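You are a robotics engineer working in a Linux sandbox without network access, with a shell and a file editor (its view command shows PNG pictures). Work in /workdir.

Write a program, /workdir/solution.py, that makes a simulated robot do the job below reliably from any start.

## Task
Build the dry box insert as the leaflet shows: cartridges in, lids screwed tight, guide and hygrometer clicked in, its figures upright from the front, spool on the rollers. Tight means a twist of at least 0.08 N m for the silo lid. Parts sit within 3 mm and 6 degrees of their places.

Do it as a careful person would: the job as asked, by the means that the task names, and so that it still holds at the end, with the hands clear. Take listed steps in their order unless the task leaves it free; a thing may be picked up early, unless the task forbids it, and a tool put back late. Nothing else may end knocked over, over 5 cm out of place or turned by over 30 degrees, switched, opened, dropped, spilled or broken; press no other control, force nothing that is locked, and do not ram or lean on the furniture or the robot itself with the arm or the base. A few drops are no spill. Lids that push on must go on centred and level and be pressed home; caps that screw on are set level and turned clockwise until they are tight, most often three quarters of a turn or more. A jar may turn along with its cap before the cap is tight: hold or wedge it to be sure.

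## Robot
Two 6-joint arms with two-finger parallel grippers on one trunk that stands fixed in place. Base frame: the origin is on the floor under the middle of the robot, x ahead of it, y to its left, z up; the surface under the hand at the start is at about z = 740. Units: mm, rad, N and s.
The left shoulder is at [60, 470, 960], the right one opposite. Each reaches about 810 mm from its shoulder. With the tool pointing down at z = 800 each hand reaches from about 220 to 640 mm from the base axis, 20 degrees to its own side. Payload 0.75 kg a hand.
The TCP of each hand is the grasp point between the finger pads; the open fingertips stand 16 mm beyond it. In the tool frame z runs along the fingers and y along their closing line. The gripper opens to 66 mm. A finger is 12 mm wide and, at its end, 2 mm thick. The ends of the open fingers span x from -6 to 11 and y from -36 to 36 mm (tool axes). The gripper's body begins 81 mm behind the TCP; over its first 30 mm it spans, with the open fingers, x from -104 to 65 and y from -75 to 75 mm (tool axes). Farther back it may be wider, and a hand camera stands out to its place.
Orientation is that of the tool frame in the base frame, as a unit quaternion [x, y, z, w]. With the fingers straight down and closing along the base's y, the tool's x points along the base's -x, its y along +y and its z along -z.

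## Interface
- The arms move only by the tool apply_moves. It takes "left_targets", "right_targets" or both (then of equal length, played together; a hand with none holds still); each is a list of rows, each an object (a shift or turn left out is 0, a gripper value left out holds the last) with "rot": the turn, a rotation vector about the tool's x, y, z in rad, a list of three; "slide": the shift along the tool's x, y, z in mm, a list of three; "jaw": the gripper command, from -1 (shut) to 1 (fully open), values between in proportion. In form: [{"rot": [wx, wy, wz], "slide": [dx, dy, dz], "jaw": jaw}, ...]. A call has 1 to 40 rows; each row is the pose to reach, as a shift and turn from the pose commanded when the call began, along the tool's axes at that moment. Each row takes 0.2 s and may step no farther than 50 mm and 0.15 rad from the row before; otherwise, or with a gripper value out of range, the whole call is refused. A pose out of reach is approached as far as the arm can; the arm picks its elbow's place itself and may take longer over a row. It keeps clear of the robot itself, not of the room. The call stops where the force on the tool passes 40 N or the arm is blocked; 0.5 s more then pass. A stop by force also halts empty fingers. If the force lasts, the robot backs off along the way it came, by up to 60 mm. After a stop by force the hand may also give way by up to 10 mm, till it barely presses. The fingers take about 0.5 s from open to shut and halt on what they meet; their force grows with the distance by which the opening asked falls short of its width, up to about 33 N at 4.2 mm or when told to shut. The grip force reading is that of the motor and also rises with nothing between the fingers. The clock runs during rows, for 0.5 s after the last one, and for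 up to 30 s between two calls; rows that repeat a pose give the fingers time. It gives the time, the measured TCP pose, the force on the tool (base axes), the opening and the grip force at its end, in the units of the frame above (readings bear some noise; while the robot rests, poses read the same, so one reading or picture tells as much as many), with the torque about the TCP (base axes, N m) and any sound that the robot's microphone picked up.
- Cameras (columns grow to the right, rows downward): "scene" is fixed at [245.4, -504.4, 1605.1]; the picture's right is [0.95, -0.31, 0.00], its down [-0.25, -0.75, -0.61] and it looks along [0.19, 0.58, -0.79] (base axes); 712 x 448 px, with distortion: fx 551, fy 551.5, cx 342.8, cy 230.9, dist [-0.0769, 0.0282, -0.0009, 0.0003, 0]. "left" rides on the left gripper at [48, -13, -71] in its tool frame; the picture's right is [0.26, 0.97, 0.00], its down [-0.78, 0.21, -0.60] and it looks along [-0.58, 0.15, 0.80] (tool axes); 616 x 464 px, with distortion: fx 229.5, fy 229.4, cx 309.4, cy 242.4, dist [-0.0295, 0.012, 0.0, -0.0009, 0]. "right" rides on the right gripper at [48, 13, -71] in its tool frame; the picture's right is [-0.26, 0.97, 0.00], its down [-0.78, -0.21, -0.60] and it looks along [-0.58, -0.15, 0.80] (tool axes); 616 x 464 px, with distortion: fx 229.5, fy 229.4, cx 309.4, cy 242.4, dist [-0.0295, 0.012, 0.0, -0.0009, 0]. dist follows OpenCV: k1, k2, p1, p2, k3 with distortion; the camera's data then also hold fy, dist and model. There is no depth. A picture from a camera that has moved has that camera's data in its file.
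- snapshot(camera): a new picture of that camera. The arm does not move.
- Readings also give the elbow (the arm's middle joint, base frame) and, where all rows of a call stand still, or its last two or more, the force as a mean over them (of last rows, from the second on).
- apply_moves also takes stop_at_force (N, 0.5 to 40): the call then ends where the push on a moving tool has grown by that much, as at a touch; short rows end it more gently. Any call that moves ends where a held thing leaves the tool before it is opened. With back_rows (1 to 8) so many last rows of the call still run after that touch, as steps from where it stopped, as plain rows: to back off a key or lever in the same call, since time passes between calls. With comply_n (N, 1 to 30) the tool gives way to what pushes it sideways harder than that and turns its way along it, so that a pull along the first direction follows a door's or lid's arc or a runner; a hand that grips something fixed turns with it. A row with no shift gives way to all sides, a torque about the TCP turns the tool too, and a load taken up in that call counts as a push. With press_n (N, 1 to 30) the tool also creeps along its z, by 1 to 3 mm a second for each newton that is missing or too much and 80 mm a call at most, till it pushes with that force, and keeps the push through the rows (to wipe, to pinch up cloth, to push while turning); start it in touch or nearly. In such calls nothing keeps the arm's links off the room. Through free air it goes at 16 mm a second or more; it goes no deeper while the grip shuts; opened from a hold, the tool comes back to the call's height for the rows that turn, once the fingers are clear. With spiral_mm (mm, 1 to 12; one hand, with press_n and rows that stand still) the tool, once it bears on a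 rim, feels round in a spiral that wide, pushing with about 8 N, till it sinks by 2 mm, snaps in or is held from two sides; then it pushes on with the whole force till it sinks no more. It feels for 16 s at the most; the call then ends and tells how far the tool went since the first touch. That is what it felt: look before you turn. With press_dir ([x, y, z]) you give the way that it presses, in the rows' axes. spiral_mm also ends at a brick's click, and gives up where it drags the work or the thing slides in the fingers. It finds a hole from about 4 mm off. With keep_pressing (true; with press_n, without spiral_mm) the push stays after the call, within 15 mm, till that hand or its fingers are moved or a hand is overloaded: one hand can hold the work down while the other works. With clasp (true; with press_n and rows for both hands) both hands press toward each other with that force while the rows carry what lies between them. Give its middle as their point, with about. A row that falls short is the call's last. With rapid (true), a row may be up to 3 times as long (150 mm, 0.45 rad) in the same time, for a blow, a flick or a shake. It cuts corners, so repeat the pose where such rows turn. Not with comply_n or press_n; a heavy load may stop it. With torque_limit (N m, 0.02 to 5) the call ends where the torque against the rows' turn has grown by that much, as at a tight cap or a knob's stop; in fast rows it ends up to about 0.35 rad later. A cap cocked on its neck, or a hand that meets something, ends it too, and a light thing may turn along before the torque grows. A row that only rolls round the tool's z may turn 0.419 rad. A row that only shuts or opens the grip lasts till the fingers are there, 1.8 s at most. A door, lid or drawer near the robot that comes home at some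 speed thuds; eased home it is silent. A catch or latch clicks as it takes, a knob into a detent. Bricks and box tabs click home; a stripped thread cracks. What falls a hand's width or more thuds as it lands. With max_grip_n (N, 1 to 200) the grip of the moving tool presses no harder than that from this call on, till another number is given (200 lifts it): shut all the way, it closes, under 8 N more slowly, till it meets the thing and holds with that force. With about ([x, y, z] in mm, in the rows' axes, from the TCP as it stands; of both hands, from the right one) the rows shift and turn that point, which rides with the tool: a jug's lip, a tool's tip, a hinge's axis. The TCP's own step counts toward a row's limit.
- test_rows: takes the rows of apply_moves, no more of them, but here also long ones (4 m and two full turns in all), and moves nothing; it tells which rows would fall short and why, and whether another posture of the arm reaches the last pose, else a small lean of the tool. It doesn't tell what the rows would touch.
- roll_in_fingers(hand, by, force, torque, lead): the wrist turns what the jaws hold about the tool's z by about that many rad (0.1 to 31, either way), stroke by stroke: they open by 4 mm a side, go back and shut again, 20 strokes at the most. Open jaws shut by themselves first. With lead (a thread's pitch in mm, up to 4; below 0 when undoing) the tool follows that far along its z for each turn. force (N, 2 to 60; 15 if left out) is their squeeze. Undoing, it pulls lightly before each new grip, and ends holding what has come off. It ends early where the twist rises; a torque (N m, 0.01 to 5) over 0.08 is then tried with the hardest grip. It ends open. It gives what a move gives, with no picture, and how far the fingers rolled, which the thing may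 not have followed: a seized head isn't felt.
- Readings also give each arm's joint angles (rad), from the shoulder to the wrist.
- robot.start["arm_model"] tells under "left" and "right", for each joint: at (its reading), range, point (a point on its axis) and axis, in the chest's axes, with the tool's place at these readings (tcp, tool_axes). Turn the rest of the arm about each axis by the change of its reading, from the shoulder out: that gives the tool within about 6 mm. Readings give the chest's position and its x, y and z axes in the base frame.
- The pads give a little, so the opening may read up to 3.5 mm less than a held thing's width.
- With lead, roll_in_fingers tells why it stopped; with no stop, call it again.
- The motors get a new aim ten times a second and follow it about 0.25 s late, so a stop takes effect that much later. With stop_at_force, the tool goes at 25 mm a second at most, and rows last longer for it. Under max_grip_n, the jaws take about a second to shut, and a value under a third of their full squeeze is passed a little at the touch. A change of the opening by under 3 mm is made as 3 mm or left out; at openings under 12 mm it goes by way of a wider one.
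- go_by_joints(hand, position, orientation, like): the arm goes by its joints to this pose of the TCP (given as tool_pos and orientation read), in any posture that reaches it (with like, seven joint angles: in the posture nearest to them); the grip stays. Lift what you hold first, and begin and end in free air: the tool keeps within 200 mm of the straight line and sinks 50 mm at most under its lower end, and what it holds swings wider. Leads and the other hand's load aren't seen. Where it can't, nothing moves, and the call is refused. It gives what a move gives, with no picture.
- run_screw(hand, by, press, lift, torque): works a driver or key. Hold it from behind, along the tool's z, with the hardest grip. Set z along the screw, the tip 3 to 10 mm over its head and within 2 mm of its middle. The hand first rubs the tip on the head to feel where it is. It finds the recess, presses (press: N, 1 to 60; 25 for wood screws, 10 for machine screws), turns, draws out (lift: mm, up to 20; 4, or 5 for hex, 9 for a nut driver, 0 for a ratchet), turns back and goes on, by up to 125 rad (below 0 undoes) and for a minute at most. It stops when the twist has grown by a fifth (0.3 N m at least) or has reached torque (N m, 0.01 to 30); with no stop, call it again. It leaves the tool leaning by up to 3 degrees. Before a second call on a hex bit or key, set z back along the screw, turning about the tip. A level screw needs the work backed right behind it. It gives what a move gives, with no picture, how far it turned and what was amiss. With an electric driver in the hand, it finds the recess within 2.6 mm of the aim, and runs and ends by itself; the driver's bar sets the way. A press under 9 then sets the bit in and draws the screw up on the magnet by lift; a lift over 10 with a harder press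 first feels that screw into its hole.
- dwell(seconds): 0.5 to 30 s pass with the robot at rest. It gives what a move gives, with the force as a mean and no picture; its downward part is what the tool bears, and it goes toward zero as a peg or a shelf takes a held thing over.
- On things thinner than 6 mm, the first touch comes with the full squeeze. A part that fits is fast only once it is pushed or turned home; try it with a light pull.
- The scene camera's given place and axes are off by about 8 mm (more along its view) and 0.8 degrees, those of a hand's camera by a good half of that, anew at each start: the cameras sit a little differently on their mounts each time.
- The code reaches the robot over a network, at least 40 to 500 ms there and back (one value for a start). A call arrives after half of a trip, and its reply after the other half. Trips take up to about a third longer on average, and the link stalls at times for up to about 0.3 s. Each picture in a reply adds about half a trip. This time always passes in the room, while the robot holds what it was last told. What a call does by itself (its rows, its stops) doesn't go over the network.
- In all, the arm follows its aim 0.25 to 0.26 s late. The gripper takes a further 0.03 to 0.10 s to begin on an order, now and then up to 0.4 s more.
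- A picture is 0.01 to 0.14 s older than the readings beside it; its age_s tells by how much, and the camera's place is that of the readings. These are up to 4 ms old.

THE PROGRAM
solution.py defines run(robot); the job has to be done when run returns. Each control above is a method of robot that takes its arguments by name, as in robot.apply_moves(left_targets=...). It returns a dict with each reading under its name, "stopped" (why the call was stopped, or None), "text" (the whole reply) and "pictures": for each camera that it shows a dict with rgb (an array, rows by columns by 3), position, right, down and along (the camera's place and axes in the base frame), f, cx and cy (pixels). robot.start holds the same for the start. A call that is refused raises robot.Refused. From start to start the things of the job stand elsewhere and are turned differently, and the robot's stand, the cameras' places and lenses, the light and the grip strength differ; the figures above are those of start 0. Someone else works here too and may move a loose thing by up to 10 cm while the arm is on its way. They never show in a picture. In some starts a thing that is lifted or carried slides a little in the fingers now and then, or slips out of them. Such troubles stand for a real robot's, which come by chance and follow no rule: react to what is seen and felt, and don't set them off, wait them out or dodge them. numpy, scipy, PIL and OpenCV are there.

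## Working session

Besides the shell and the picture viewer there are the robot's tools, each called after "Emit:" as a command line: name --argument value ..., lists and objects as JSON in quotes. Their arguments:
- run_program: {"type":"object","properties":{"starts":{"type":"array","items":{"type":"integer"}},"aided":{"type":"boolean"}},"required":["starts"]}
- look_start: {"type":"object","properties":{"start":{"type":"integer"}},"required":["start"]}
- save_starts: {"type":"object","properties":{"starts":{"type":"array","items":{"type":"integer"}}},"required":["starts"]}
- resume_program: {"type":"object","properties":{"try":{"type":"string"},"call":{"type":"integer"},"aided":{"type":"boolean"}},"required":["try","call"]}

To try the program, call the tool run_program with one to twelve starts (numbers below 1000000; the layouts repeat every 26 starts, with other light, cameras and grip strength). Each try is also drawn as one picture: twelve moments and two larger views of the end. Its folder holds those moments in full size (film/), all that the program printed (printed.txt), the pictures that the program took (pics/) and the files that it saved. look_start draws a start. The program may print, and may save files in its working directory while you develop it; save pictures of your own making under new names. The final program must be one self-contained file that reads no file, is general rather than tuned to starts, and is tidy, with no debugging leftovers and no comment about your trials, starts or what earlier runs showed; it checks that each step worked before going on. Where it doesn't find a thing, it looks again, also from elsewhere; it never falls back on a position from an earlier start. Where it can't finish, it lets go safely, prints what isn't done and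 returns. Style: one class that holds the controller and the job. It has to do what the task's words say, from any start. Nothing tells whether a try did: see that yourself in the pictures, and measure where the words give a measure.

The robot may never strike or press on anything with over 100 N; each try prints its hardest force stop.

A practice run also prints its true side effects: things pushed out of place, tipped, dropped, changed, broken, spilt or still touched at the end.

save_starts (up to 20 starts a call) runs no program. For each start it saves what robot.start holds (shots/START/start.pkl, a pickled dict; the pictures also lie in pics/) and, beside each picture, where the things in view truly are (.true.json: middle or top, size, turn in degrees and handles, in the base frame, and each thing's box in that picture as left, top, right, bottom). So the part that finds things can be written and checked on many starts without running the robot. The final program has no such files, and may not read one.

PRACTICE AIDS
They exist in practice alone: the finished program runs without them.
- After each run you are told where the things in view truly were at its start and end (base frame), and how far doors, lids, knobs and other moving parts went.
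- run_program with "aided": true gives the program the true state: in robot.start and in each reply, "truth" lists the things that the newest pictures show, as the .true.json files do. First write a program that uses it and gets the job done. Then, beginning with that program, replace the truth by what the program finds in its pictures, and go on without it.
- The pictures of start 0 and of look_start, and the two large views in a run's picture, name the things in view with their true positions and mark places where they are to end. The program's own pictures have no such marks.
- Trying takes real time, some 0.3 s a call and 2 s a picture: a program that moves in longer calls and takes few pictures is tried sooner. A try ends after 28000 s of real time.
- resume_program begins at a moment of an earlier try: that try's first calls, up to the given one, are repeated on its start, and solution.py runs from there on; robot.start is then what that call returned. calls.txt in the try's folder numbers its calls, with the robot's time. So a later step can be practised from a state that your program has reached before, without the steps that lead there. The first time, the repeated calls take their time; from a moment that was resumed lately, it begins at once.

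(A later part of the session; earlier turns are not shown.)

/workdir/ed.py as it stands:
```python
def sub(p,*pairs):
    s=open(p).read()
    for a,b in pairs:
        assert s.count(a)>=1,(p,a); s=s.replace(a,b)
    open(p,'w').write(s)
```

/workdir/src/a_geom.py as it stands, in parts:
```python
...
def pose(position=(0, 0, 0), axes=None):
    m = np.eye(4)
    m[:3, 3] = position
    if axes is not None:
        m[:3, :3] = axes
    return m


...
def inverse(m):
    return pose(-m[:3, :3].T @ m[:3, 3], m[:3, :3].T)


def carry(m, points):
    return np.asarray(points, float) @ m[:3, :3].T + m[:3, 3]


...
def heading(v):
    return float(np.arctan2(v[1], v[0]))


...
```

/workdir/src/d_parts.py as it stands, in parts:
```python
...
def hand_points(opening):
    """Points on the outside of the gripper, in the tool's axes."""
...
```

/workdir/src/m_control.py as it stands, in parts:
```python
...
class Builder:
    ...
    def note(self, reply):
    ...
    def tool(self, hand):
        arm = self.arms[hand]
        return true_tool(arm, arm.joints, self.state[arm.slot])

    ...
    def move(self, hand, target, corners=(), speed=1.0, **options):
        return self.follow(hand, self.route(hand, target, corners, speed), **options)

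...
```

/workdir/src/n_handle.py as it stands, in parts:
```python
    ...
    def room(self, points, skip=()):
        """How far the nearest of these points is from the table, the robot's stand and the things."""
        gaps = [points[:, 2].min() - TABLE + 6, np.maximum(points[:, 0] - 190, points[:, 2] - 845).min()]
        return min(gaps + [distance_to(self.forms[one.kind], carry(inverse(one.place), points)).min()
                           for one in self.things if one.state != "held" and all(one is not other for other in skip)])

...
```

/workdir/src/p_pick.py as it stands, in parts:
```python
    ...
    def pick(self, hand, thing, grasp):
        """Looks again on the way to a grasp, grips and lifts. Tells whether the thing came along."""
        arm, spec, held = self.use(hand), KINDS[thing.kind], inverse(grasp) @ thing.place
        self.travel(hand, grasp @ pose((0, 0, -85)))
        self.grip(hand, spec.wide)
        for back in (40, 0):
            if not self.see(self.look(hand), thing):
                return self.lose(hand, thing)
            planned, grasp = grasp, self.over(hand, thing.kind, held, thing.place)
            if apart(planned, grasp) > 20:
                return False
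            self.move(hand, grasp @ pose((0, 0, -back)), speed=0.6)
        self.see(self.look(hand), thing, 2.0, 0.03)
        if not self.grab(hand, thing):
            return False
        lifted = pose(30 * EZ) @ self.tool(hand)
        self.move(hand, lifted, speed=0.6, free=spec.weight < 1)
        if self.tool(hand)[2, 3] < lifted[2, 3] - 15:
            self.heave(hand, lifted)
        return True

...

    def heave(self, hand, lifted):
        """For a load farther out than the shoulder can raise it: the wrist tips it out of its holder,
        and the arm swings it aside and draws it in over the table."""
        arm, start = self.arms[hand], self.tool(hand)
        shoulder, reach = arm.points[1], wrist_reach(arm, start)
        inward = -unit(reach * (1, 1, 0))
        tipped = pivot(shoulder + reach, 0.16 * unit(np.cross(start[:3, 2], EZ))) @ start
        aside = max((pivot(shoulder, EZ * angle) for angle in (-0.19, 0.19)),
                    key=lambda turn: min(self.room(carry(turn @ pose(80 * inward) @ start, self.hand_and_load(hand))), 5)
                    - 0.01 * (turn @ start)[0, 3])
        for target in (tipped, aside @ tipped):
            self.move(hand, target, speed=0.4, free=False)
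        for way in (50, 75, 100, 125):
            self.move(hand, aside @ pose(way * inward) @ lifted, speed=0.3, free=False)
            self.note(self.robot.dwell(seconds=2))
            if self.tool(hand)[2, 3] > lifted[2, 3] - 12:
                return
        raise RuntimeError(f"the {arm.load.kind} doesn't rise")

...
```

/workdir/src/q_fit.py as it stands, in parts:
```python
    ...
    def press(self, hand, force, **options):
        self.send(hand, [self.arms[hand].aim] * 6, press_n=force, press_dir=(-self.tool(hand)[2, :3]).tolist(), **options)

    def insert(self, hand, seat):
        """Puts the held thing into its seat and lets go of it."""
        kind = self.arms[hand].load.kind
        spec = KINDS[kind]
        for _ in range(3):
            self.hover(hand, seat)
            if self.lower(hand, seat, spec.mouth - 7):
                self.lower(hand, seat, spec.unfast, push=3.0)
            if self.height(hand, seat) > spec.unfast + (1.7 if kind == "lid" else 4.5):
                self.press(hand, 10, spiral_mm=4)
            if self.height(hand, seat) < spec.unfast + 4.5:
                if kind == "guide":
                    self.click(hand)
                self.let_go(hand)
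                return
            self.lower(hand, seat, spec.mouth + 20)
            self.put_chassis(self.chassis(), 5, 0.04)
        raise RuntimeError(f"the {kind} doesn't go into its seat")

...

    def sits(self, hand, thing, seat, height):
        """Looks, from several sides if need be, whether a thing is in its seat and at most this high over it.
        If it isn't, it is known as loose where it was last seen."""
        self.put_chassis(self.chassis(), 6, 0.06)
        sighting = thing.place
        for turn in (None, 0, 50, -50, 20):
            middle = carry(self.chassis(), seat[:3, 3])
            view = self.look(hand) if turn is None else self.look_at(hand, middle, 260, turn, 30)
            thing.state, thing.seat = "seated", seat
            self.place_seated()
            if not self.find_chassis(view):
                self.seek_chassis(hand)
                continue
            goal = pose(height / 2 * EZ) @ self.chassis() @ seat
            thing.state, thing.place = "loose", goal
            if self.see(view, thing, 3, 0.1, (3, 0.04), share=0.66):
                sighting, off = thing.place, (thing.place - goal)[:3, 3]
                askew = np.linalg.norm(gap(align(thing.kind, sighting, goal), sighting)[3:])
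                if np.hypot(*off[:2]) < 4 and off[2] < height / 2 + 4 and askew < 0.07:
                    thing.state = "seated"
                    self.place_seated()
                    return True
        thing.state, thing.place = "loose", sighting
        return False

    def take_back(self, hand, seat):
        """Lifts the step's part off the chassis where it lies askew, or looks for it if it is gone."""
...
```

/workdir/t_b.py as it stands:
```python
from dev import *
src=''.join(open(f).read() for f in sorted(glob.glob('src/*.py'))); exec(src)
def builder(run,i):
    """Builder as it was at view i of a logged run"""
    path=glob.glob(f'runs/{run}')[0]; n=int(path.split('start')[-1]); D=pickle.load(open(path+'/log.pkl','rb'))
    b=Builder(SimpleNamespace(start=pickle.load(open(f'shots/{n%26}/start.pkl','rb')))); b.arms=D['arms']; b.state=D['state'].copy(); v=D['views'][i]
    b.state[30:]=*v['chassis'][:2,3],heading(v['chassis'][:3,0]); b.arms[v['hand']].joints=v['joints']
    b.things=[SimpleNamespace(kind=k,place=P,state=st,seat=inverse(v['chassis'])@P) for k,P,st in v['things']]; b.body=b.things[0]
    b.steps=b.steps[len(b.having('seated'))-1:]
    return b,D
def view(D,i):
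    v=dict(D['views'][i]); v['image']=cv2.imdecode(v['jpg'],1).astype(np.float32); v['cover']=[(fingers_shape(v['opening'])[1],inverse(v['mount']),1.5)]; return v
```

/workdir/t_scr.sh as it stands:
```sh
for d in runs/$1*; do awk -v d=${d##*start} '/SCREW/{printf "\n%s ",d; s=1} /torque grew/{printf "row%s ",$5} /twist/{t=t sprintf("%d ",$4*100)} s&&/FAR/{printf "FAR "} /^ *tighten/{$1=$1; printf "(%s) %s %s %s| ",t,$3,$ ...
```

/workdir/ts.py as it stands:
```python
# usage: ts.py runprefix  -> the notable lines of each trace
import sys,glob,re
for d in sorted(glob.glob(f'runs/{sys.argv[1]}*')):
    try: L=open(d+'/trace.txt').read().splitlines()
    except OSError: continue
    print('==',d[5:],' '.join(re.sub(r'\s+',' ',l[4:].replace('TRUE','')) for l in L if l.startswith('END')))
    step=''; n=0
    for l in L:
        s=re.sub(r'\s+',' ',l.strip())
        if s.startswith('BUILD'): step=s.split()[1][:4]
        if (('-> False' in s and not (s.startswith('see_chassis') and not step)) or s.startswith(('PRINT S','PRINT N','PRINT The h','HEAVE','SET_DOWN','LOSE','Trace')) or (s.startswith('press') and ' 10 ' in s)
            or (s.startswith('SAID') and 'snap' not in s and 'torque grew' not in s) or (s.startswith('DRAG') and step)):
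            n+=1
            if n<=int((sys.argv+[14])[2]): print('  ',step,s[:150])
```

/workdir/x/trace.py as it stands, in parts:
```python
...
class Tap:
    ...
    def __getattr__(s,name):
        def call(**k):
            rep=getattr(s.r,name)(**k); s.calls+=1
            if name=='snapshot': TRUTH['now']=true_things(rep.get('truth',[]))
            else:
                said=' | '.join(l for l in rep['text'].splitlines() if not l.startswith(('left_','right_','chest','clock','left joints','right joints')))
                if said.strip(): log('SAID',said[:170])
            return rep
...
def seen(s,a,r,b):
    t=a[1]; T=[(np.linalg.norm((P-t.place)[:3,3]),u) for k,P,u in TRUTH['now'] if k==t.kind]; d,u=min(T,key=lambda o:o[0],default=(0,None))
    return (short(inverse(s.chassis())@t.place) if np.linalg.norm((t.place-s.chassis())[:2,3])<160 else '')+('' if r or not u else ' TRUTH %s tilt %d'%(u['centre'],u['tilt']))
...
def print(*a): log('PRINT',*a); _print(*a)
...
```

```bash
cd /workdir && cat > t_hv.py <<'E'
from t_b import *
b,D=builder('025_start73',85)
sp=[t for t in b.things if t.kind=='spool'][0]; M=[m for m in D['moves'] if 294<m['call']<305]
b.arms['left'].joints=D['views'][85]['joints']; held=inverse(b.tool('left'))@sp.place; sp.state='held'
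P=carry(held,b.forms['spool']['edges'][::4,:3]); H=hand_points(41)
print('spool',sp.place[:3,3].round(),np.degrees(heading(sp.place[:3,2])).round(),'tool z',b.tool('left')[:3,2].round(2))
for m in M:
    T=m['tool']; print(m['call'],T[:3,3].round(),m['err'].round(),'spool',(T@held)[:3,3].round(),'room %.0f hand %.0f'%(b.room(carry(T,P)),b.room(carry(T,H))),'sh %.3f'%m['joints'][1],(1000*(m['joints']-m['aim'])).round(),m['force'])
E
python3 t_hv.py; grep -l HEAVE runs/02[2-5]*/trace.txt | tr '\n' ' '; sed -i "s/if not l.startswith(('left_'/if not l.startswith(('stops so far','left_'/" x/trace.py; ls runs/025_start73/film | tr '\n' ' '; grep -E "^(298|301|304) " runs/025_start73/calls.txt
```

```text
spool [674. 119. 817.] -158.0 tool z [ 0.99  0.1  -0.  ]
295 [668. 121. 861.] [-1. -1. -2.] spool [674. 119. 817.] room 13 hand 52 sh 1.169 [ 3.  7. 17. -3. -1.  8.] [-7.1, 6.2, 3.5]
298 [668. 123. 871.] [  0.   6. -22.] spool [672. 122. 826.] room 22 hand 64 sh 1.129 [ 2. 81. 10.  1.  3.  8.] [18.7, -16.6, -16.8]
299 [666. 122. 901.] [ 0. -0. -2.] spool [677. 122. 857.] room 51 hand 69 sh 1.134 [ 2. 20. 11. 14.  9. -1.] [-5.1, 4.3, 0.2]
300 [590.  15. 902.] [ 1.  0. -1.] spool [601.  13. 858.] room 52 hand 32 sh 1.132 [-2. 18. 10. 15.  6.  0.] [-7.0, 8.2, 0.4]
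301 [574.  35. 858.] [ 14. -13. -36.] spool [580.  34. 813.] room 9 hand 18 sh 1.098 [0. 0. 0. 0. 0. 0.] [-5.2, 5.5, 2.9]
303 [547.  66. 904.] [ 2. -3. 11.] spool [552.  62. 860.] room 56 hand 58 sh 0.866 [-3. 34. -7.  3.  5. -1.] [6.1, -6.8, -9.3]
runs/022_start47/trace.txt runs/024_start68/trace.txt runs/025_start73/trace.txt 00_0s.png 01_34s.png 02_60s.png 03_93s.png 04_120s.png 05_156s.png 06_212s.png 07_273s.png 08_351s.png 09_471s.png 10_582s.png 11_653s.png 298 567.4 s apply_moves
301 574.6 s apply_moves
304 582.5 s dwell
```

```bash
cd /workdir && cat > /tmp/p4.py <<'E'
import sys; sys.path.insert(0,'/workdir')
from ed import sub
sub('src/p_pick.py',
('''        for way in (50, 75, 100, 125):
            self.move(hand, aside @ pose(way * inward) @ lifted, speed=0.3, free=False)
            self.note(self.robot.dwell(seconds=2))
            if self.tool(hand)[2, 3] > lifted[2, 3] - 12:
                return
''','''        for way in range(20, 160, 20):
            self.move(hand, aside @ pose(way * inward) @ tipped, speed=0.2, free=False)
            self.note(self.robot.dwell(seconds=2))
            if way > 50 and self.tool(hand)[2, 3] > tipped[2, 3] - 12:
                return
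'''),('def heave(self, hand, lifted):','def heave(self, hand):'),('self.heave(hand, lifted)','self.heave(hand)'))
sub('src/q_fit.py',
('''    def sits(self, hand, thing, seat, height):
        """Looks, from several sides if need be, whether a thing is in its seat and at most this high over it.
        If it isn't, it is known as loose where it was last seen."""
''','''    def sits(self, hand, thing, seat, height):
        """Looks, from several sides if need be, whether a thing is in its seat and at most this high over it.
        If it isn't, it is known as loose where it was last seen."""
        allowed = 0.1 if self.joined else 0.05 if thing.kind == "hygrometer" else 0.07
'''),('askew < 0.07','askew < allowed'),('self.press(hand, 10, spiral_mm=4)','self.press(hand, 8, spiral_mm=4)'))
E
python3 /tmp/p4.py; python3 build.py x/trace.py; sed -i "s/' 10 ' in s/' 8 ' in s/" ts.py; cp -r src src_ctx6a
```

```text
1860 lines
```

Emit:
run_program --starts '[73,74,75,76,77,132,94,99]' --aided true

```text
start 73: the program ran to its end; ended at 614 s after 326 calls; force stops 1, the hardest at 40 N; side effects: none; picture: runs/026_start73/film.png
truly, at the start (base frame, mm): insert chassis middle [360.0, -64.0, 762.0], turned 19.0 degrees; spool roller middle [536.0, 227.0, 760.0], turned -2.0 degrees; spool roller middle [531.0, 151.0, 757.0], turned -78.0 degrees; desiccant cartridge middle [620.0, -170.0, 767.0], turned -93.0 degrees; desiccant cartridge middle [371.0, -261.0, 767.0], turned -48.0 degrees; sample spool middle [673.0, 118.0, 815.0], turned -68.0 degrees; silo lid middle [464.0, -277.0, 754.0], turned 104.0 degrees; silo lid middle [609.0, -436.0, 754.0], turned -83.0 degrees; hygrometer middle [692.0, -231.0, 750.0], turned 55.0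 degrees; filament guide middle [538.0, 279.0, 785.0], turned -92.0 degrees; roller rest middle [536.0, 221.0, 750.0], turned -92.0 degrees
truly, at the end (base frame, mm): insert chassis middle [351.0, -49.0, 762.0], turned -22.0 degrees; spool roller middle [341.0, -15.0, 762.0], turned 68.0 degrees; spool roller middle [416.0, -46.0, 762.0], turned -112.0 degrees; sample spool middle [378.0, -31.0, 832.0], turned 158.0 degrees; silo lid middle [470.0, -68.0, 790.0], turned 29.0 degrees; silo lid middle [286.0, 7.0, 790.0], turned 96.0 degrees; hygrometer middle [353.0, -94.0, 755.0], turned -22.0 degrees; filament guide middle [243.0, 24.0, 786.0], turned -23.0 degrees; roller rest middle [535.0, 221.0, 750.0], turned -92.0 degrees
The insert is built.

start 74: the program ran to its end; ended at 705 s after 398 calls; force stops 0; side effects: none; picture: runs/026_start74/film.png
truly, at the start (base frame, mm): insert chassis middle [404.0, -72.0, 762.0], turned -99.0 degrees; spool roller middle [462.0, 193.0, 760.0], turned 12.0 degrees; spool roller middle [473.0, 139.0, 760.0], turned 12.0 degrees; desiccant cartridge middle [542.0, -210.0, 767.0], turned -107.0 degrees; desiccant cartridge middle [378.0, -295.0, 767.0], turned -67.0 degrees; sample spool middle [597.0, 77.0, 815.0], turned -116.0 degrees; silo lid middle [454.0, -297.0, 754.0], turned -73.0 degrees; silo lid middle [600.0, -332.0, 754.0], turned -128.0 degrees; hygrometer middle [617.0, -203.0, 750.0], turned -50.0 degrees; filament guide middle [451.0, 244.0, 785.0], turned -78.0 degrees; roller rest middle [463.0, 188.0, 750.0], turned -78.0 degrees; spool chock middle [597.0, 77.0, 752.0], turned -116.0 degrees
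truly, at the end (base frame, mm): insert chassis middle [331.0, -33.0, 762.0], turned -40.0 degrees; spool roller middle [331.0, 2.0, 762.0], turned -130.0 degrees; spool roller middle [393.0, -50.0, 762.0], turned -130.0 degrees; sample spool middle [362.0, -24.0, 832.0], turned 140.0 degrees; silo lid middle [438.0, -88.0, 790.0], turned -32.0 degrees; silo lid middle [287.0, 40.0, 790.0], turned 26.0 degrees; hygrometer middle [319.0, -76.0, 755.0], turned -40.0 degrees; filament guide middle [251.0, 70.0, 786.0], turned -40.0 degrees; roller rest middle [462.0, 190.0, 750.0], turned -78.0 degrees
Setback: the lid isn't in its seat.
Setback: the spool isn't in its seat.
The insert is built.

start 75: the program ran to its end; ended at 537 s after 301 calls; force stops 0; side effects: none; picture: runs/026_start75/film.png
truly, at the start (base frame, mm): insert chassis middle [538.0, 52.0, 762.0], turned -179.0 degrees; spool roller middle [471.0, 323.0, 760.0], turned -6.0 degrees; spool roller middle [465.0, 269.0, 760.0], turned -6.0 degrees; desiccant cartridge middle [527.0, -93.0, 767.0], turned -108.0 degrees; desiccant cartridge middle [346.0, -156.0, 767.0], turned -163.0 degrees; sample spool middle [599.0, 284.0, 815.0], turned -118.0 degrees; silo lid middle [528.0, -172.0, 754.0], turned 89.0 degrees; silo lid middle [527.0, -318.0, 754.0], turned 98.0 degrees; hygrometer middle [665.0, -243.0, 750.0], turned -51.0 degrees; filament guide middle [477.0, 375.0, 785.0], turned -96.0 degrees; roller rest middle [470.0, 318.0, 750.0], turned -96.0 degrees; spool chock middle [599.0, 284.0, 752.0], turned -118.0 degrees
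truly, at the end (base frame, mm): insert chassis middle [340.0, -31.0, 762.0], turned -40.0 degrees; spool roller middle [341.0, 4.0, 762.0], turned 50.0 degrees; spool roller middle [403.0, -48.0, 762.0], turned 50.0 degrees; sample spool middle [372.0, -22.0, 832.0], turned 140.0 degrees; silo lid middle [296.0, 42.0, 790.0], turned -136.0 degrees; silo lid middle [448.0, -86.0, 790.0], turned 22.0 degrees; hygrometer middle [328.0, -74.0, 755.0], turned -40.0 degrees; filament guide middle [260.0, 72.0, 786.0], turned -40.0 degrees; roller rest middle [470.0, 317.0, 750.0], turned -96.0 degrees; spool chock middle [597.0, 285.0, 752.0], turned -118.0 degrees
The insert is built.

start 76: the program ran to its end; ended at 1238 s after 653 calls; force stops 0; side effects: none; picture: runs/026_start76/film.png
truly, at the start (base frame, mm): insert chassis middle [443.0, 46.0, 762.0], turned 147.0 degrees; spool roller middle [466.0, 392.0, 760.0], turned 3.0 degrees; spool roller middle [482.0, 321.0, 757.0], turned -78.0 degrees; desiccant cartridge middle [469.0, -155.0, 767.0], turned -68.0 degrees; desiccant cartridge middle [405.0, -200.0, 767.0], turned 170.0 degrees; sample spool middle [575.0, 327.0, 815.0], turned -90.0 degrees; silo lid middle [562.0, -141.0, 754.0], turned -83.0 degrees; silo lid middle [533.0, -229.0, 754.0], turned -166.0 degrees; hygrometer middle [668.0, -197.0, 750.0], turned -159.0 degrees; filament guide middle [463.0, 444.0, 785.0], turned -87.0 degrees; roller rest middle [466.0, 386.0, 750.0], turned -87.0 degrees; spool chock middle [575.0, 327.0, 752.0], turned -90.0 degrees
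truly, at the end (base frame, mm): insert chassis middle [330.0, -26.0, 762.0], turned -35.0 degrees; sample spool middle [575.0, 327.0, 815.0], turned -90.0 degrees; silo lid middle [442.0, -70.0, 790.0], turned -83.0 degrees; filament guide middle [453.0, 439.0, 788.0], turned -86.0 degrees; roller rest middle [468.0, 383.0, 750.0], turned -86.0 degrees; spool chock middle [575.0, 327.0, 752.0], turned -90.0 degrees
Setback: no guide is to be had.
Setback: no guide is to be had.
Setback: no guide is to be had.
Setback: no guide is to be had.
Setback: no guide is to be had.
Setback: no guide is to be had.
Not done: guide, spool.

start 77: the program ran to its end; ended at 719 s after 375 calls; force stops 0; side effects: none; picture: runs/026_start77/film.png
truly, at the start (base frame, mm): insert chassis middle [512.0, -13.0, 762.0], turned 6.0 degrees; spool roller middle [344.0, 182.0, 760.0], turned 15.0 degrees; spool roller middle [358.0, 129.0, 760.0], turned 15.0 degrees; desiccant cartridge middle [451.0, -132.0, 767.0], turned -93.0 degrees; desiccant cartridge middle [380.0, -257.0, 767.0], turned -129.0 degrees; sample spool middle [589.0, 312.0, 815.0], turned -110.0 degrees; silo lid middle [582.0, -172.0, 754.0], turned -99.0 degrees; silo lid middle [510.0, -228.0, 754.0], turned -82.0 degrees; hygrometer middle [664.0, -210.0, 750.0], turned -26.0 degrees; filament guide middle [330.0, 232.0, 785.0], turned -75.0 degrees; roller rest middle [345.0, 176.0, 750.0], turned -75.0 degrees; spool chock middle [589.0, 312.0, 752.0], turned -110.0 degrees
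truly, at the end (base frame, mm): insert chassis middle [342.0, -35.0, 762.0], turned -27.0 degrees; spool roller middle [407.0, -38.0, 762.0], turned -117.0 degrees; sample spool middle [371.0, -20.0, 832.0], turned 152.0 degrees; silo lid middle [459.0, -65.0, 790.0], turned -94.0 degrees; roller rest middle [344.0, 179.0, 750.0], turned -75.0 degrees; spool chock middle [588.0, 312.0, 752.0], turned -110.0 degrees
Setback: the hygrometer isn't in its seat.
The insert is built.

start 132: the program ran to its end; ended at 672 s after 331 calls; force stops 0; side effects: none; picture: runs/026_start132/film.png
truly, at the start (base frame, mm): insert chassis middle [436.0, -102.0, 762.0], turned -96.0 degrees; spool roller middle [456.0, 213.0, 760.0], turned -33.0 degrees; spool roller middle [426.0, 167.0, 760.0], turned -33.0 degrees; desiccant cartridge middle [607.0, -178.0, 767.0], turned 163.0 degrees; desiccant cartridge middle [453.0, -361.0, 767.0], turned -25.0 degrees; sample spool middle [715.0, 94.0, 815.0], turned -102.0 degrees; silo lid middle [674.0, -225.0, 754.0], turned -124.0 degrees; silo lid middle [553.0, -416.0, 754.0], turned -48.0 degrees; hygrometer middle [680.0, -357.0, 750.0], turned -28.0 degrees; filament guide middle [484.0, 257.0, 785.0], turned -123.0 degrees; roller rest middle [452.0, 208.0, 750.0], turned -123.0 degrees
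truly, at the end (base frame, mm): insert chassis middle [347.0, -68.0, 762.0], turned -25.0 degrees; spool roller middle [339.0, -34.0, 762.0], turned -115.0 degrees; spool roller middle [412.0, -68.0, 762.0], turned -115.0 degrees; sample spool middle [374.0, -53.0, 832.0], turned 156.0 degrees; silo lid middle [465.0, -93.0, 790.0], turned -109.0 degrees; silo lid middle [285.0, -10.0, 790.0], turned 135.0 degrees; filament guide middle [243.0, 9.0, 786.0], turned 155.0 degrees; roller rest middle [452.0, 211.0, 750.0], turned -123.0 degrees
The insert is built.

start 94: the program ran to its end; ended at 694 s after 334 calls; force stops 0; side effects: none; picture: runs/026_start94/film.png
truly, at the start (base frame, mm): insert chassis middle [527.0, -140.0, 762.0], turned 180.0 degrees; spool roller middle [350.0, 160.0, 760.0], turned 40.0 degrees; spool roller middle [385.0, 118.0, 760.0], turned 40.0 degrees; desiccant cartridge middle [417.0, -249.0, 767.0], turned -74.0 degrees; desiccant cartridge middle [470.0, -264.0, 767.0], turned -71.0 degrees; sample spool middle [698.0, 121.0, 815.0], turned -118.0 degrees; silo lid middle [547.0, -261.0, 754.0], turned -95.0 degrees; silo lid middle [482.0, -349.0, 754.0], turned -153.0 degrees; hygrometer middle [695.0, -266.0, 750.0], turned -74.0 degrees; filament guide middle [317.0, 200.0, 785.0], turned -50.0 degrees; roller rest middle [354.0, 156.0, 750.0], turned -50.0 degrees
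truly, at the end (base frame, mm): insert chassis middle [331.0, -47.0, 762.0], turned -36.0 degrees; spool roller middle [330.0, -12.0, 762.0], turned -126.0 degrees; spool roller middle [395.0, -60.0, 762.0], turned 54.0 degrees; sample spool middle [363.0, -36.0, 832.0], turned 144.0 degrees; silo lid middle [442.0, -95.0, 790.0], turned -174.0 degrees; silo lid middle [282.0, 22.0, 790.0], turned 7.0 degrees; filament guide middle [244.0, 50.0, 786.0], turned -35.0 degrees; roller rest middle [353.0, 157.0, 750.0], turned -50.0 degrees
solution.py:1836: RuntimeWarning: invalid value encountered in arcsin
  trace('see_load',lambda s,a,r,b:'%s tilt %.1f'%(s.arms[a[0]['hand']].held[:3,3],np.degrees(np.arcsin(s.arms[a[0]['hand']].held[0,2]))))
Setback: the hygrometer isn't in its seat.
The insert is built.

start 99: the program ran to its end; ended at 672 s after 315 calls; force stops 0; side effects: none; picture: runs/026_start99/film.png
truly, at the start (base frame, mm): insert chassis middle [360.0, -64.0, 762.0], turned 19.0 degrees; spool roller middle [536.0, 227.0, 760.0], turned -2.0 degrees; spool roller middle [531.0, 151.0, 757.0], turned -78.0 degrees; desiccant cartridge middle [620.0, -170.0, 767.0], turned -93.0 degrees; desiccant cartridge middle [371.0, -261.0, 767.0], turned -48.0 degrees; sample spool middle [673.0, 118.0, 815.0], turned -68.0 degrees; silo lid middle [464.0, -277.0, 754.0], turned 104.0 degrees; silo lid middle [609.0, -436.0, 754.0], turned -83.0 degrees; hygrometer middle [692.0, -231.0, 750.0], turned 55.0 degrees; filament guide middle [538.0, 279.0, 785.0], turned -92.0 degrees; roller rest middle [536.0, 221.0, 750.0], turned -92.0 degrees; spool chock middle [673.0, 118.0, 752.0], turned -68.0 degrees
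truly, at the end (base frame, mm): insert chassis middle [354.0, -69.0, 762.0], turned -11.0 degrees; spool roller middle [338.0, -38.0, 762.0], turned 79.0 degrees; spool roller middle [417.0, -54.0, 762.0], turned -101.0 degrees; sample spool middle [377.0, -48.0, 832.0], turned 168.0 degrees; silo lid middle [474.0, -66.0, 790.0], turned 43.0 degrees; silo lid middle [280.0, -27.0, 790.0], turned 112.0 degrees; hygrometer middle [364.0, -113.0, 755.0], turned -10.0 degrees; filament guide middle [234.0, -18.0, 786.0], turned -11.0 degrees; roller rest middle [536.0, 221.0, 750.0], turned -92.0 degrees
The insert is built.
```

```bash
cd /workdir; ls; wc -l src/*
```

```text
an_col.py
an_e.py
an_edge.py
an_err.py
an_err2.py
an_fric.py
an_g.py
an_k.py
an_lay.py
an_m.py
an_s.py
an_top.py
build.py
chassis.pkl
dev.py
ed.py
err.pkl
kin.py
m_chassis.py
m_finger.py
m_parts.py
m_parts2.py
pics
runs
shots
solution.py
src
src_ctx3
src_ctx5a
src_ctx6a
start0
t_b.py
t_ch.py
t_data.py
t_e.py
t_f2.py
t_f3.py
t_ff.py
t_find.py
t_g.py
t_g2.py
t_h.py
t_hv.py
t_hy.py
t_ik.py
t_lid.py
t_plan.py
t_s.py
t_scr.sh
t_sp.py
t_station.py
t_sw.py
t_view.py
tools_mont.py
ts.py
v
v_close.py
vc.py
vis0.py
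vv.py
vz.py
x
xlib.py
   85 src/a_geom.py
  108 src/b_shape.py
  144 src/c_fit.py
  134 src/d_parts.py
   85 src/e_arm.py
   68 src/f_plan.py
   91 src/g_kinds.py
   76 src/h_paint.py
  224 src/m_control.py
  132 src/n_find.py
   62 src/n_handle.py
  109 src/o_stand.py
  152 src/p_pick.py
  208 src/q_fit.py
   86 src/r_job.py
 1764 total
```

```bash
cd /workdir; python3 ts.py 026 4; ls runs | tail -30
```

```text
== 026_start132 roller [-40.1 0.4 22. ] y-90 t23 [40.4 0.5 22. ] y-90 t23 cartridge  lid [99. 0.2 36. ] y-84 t0 [-99.2 -0.6 36. ] y160 t0 hygrometer [ 0.5 -67.8 5. ] y1 t0 guide [-145.3 -1.2 5. ] y180 t0 spool [-0.4 -2. 92. ] y91 t90
   lid see_chassis v52 -> False 0.12/54 [0. 0. 0.]
   lid DRAG right [96. 1. 44.] 37 .. #174 t359
   lid SET_DOWN right #195 t399
   spoo HEAVE left #301 t610
== 026_start73 roller [-40.5 0.8 22. ] y90 t22 [40.6 0.1 22. ] y-90 t22 cartridge  lid [99. -0. 36.] y51 t0 [-99.7 0.6 36. ] y118 t0 hygrometer [ 0.2 -68. 5. ] y-0 t0 guide [-146. 0.2 5. ] y-1 t0 spool [-0.2 -0.2 92. ] y90 t90
   cart see v38 cartridge@[ 368. -261. 740.] -> False 0.00/0 TRUTH [318.0, -256.0, 767.0] tilt 0
   cart LOSE right cartridge@[ 368. -261. 740.] #104 t182
   cart lose -> False
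   cart pick -> False open 52.5 pitch 0
== 026_start74 roller [-41. -0.2 22. ] y-90 t23 [39.9 -0.2 22. ] y-90 t23 cartridge  lid [98.8 -0.4 36. ] y8 t0 [-99.1 0.6 36. ] y66 t0 hygrometer [ -0.1 -67.7 5. ] y-0 t0 guide [-146. 0.5 5. ] y-0 t0 spool [-0.5 -0.2 92. ] y90 t90
   lid SAID the right tool went since the first touch: [-1.1, 0.1, -0.2]
   lid press right 8 -> None [97. -0. 45.] F[ 1. 1. 10.]
   lid sits -> False TRUE[93.2 0.4 37. ] y54 t11 TRUE[-98.9 -0.8 36. ] y66 t0
   lid PRINT Setback: the lid isn't in its seat.
== 026_start75 roller [-40.2 0.5 22. ] y90 t23 [40.7 0.5 22. ] y90 t23 cartridge  lid [-99.1 0.6 36. ] y-96 t0 [99.6 0.3 36. ] y62 t0 hygrometer [ -0.1 -67.7 5. ] y-0 t0 guide [-146. 0.5 5. ] y-0 t0 spool [ 0.2 0.5 92. ] y90 t90
   guid lower left [-146. 0. 5.] 3 -> False [ 1.2 -0.7 9.3] F[-2. 2. 15.]
   guid SAID the left tool went since the first touch: [-0.5, 0.6, -8.9] | stopped in row 6 (left hand): it sank and bears again, or is held from two sides; t
   guid press left 8 -> None [-145. 0. 5.] F[-0. -0. 9.]
== 026_start76 roller [39.4 0.1 22. ] y-90 t7 cartridge  lid [98.5 1.2 36. ] y-48 t0 hygrometer  guide  spool 
   roll see v27 roller@[484. 323. 757.] 2.00 0.03 -> False 0.07/13 TRUTH [492.0, 322.0, 760.0] tilt 19
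   cart lower right [99. 0. 5.] 33 -> False [ 0.8 -0.2 39. ] F[ 1. -0. 13.]
   cart SAID the right tool went since the first touch: [0.3, 0.6, -37.7] | stopped in row 6 (right hand): it sank and bears again, or is held from two sides;
   cart press right 8 -> None [100. 1. 6.] F[-0. -0. 5.]
== 026_start77 roller [-40.6 1. 22. ] y-90 t21 [40.8 -0.2 22. ] y-90 t8 cartridge  lid [99.4 -0.6 36. ] y-67 t0 [-98.8 0.6 36. ] y91 t0 hygrometer [ -0.3 -67.1 5. ] y-0 t0 guide [-146.2 1.1 5. ] y-0 t0 spool [ 0.5 -0.5 92. ] y89 t90
   lid SET_DOWN right #213 t394
   lid lower right [99. 0. 36.] 4.50 -> False [0.5 1.3 9.5] F[-2. -1. 11.]
   lid SAID the right tool went since the first touch: [3.0, -4.7, -5.6]
   lid press right 8 -> None [104. -2. 40.] F[-1. -1. 10.]
== 026_start94 roller [-39.9 0.7 22. ] y-90 t21 [40.9 0.1 22. ] y90 t22 cartridge  lid [99.5 -0.6 36. ] y-138 t0 [-98.7 0. 36. ] y43 t0 hygrometer [ 0.1 -67.9 5. ] y0 t0 guide [-145.9 0.3 5. ] y1 t0 spool [ 0.9 0.7 92. ] y90 t90
   lid SAID right hand out of reach, approached as far as the arm can: row 1 (row 1: the arm can't take that pose from this posture; short by 0.0 mm and 0.05
   hygr lower right [ 0. -68. 5.] 1 -> False [0.8 0.8 5.5] F[ -8. -10. 13.]
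   hygr SAID the right tool went since the first touch: [-2.6, -3.7, -3.3]
   hygr press right 8 -> None [ 1. -71. 7.] F[-0. -1. 10.]
== 026_start99 roller [-40.1 0.4 22. ] y90 t22 [40.5 -0.3 22. ] y-90 t7 cartridge  lid [98.7 -1.2 36. ] y54 t0 [-99.2 0.1 36. ] y123 t0 hygrometer [ -0.3 -68.3 5. ] y1 t0 guide [-146. 0.2 5. ] y-0 t0 spool [ 0.1 -2. 92. ] y89 t90
   hygr lower right [ 0. -68. 5.] 1 -> False [0.3 1.8 5.9] F[-4. -1. 10.]
   hygr SAID the right tool went since the first touch: [-0.9, -2.7, -4.5]
   hygr press right 8 -> None [ 0. -68. 6.] F[-1. -0. 10.]
   guid lower left [-146. 0. 5.] 5 -> False [ 0.8 -2.1 11.4] F[ 1. -0. 12.]
023_start56
023_start57
023_start58
023_start59
023_start60
023_start61
023_start62
023_start63
024_start55
024_start56
024_start63
024_start64
024_start65
024_start66
024_start67
024_start68
025_start55
025_start69
025_start70
025_start71
025_start72
025_start73
026_start132
026_start73
026_start74
026_start75
026_start76
026_start77
026_start94
026_start99
```

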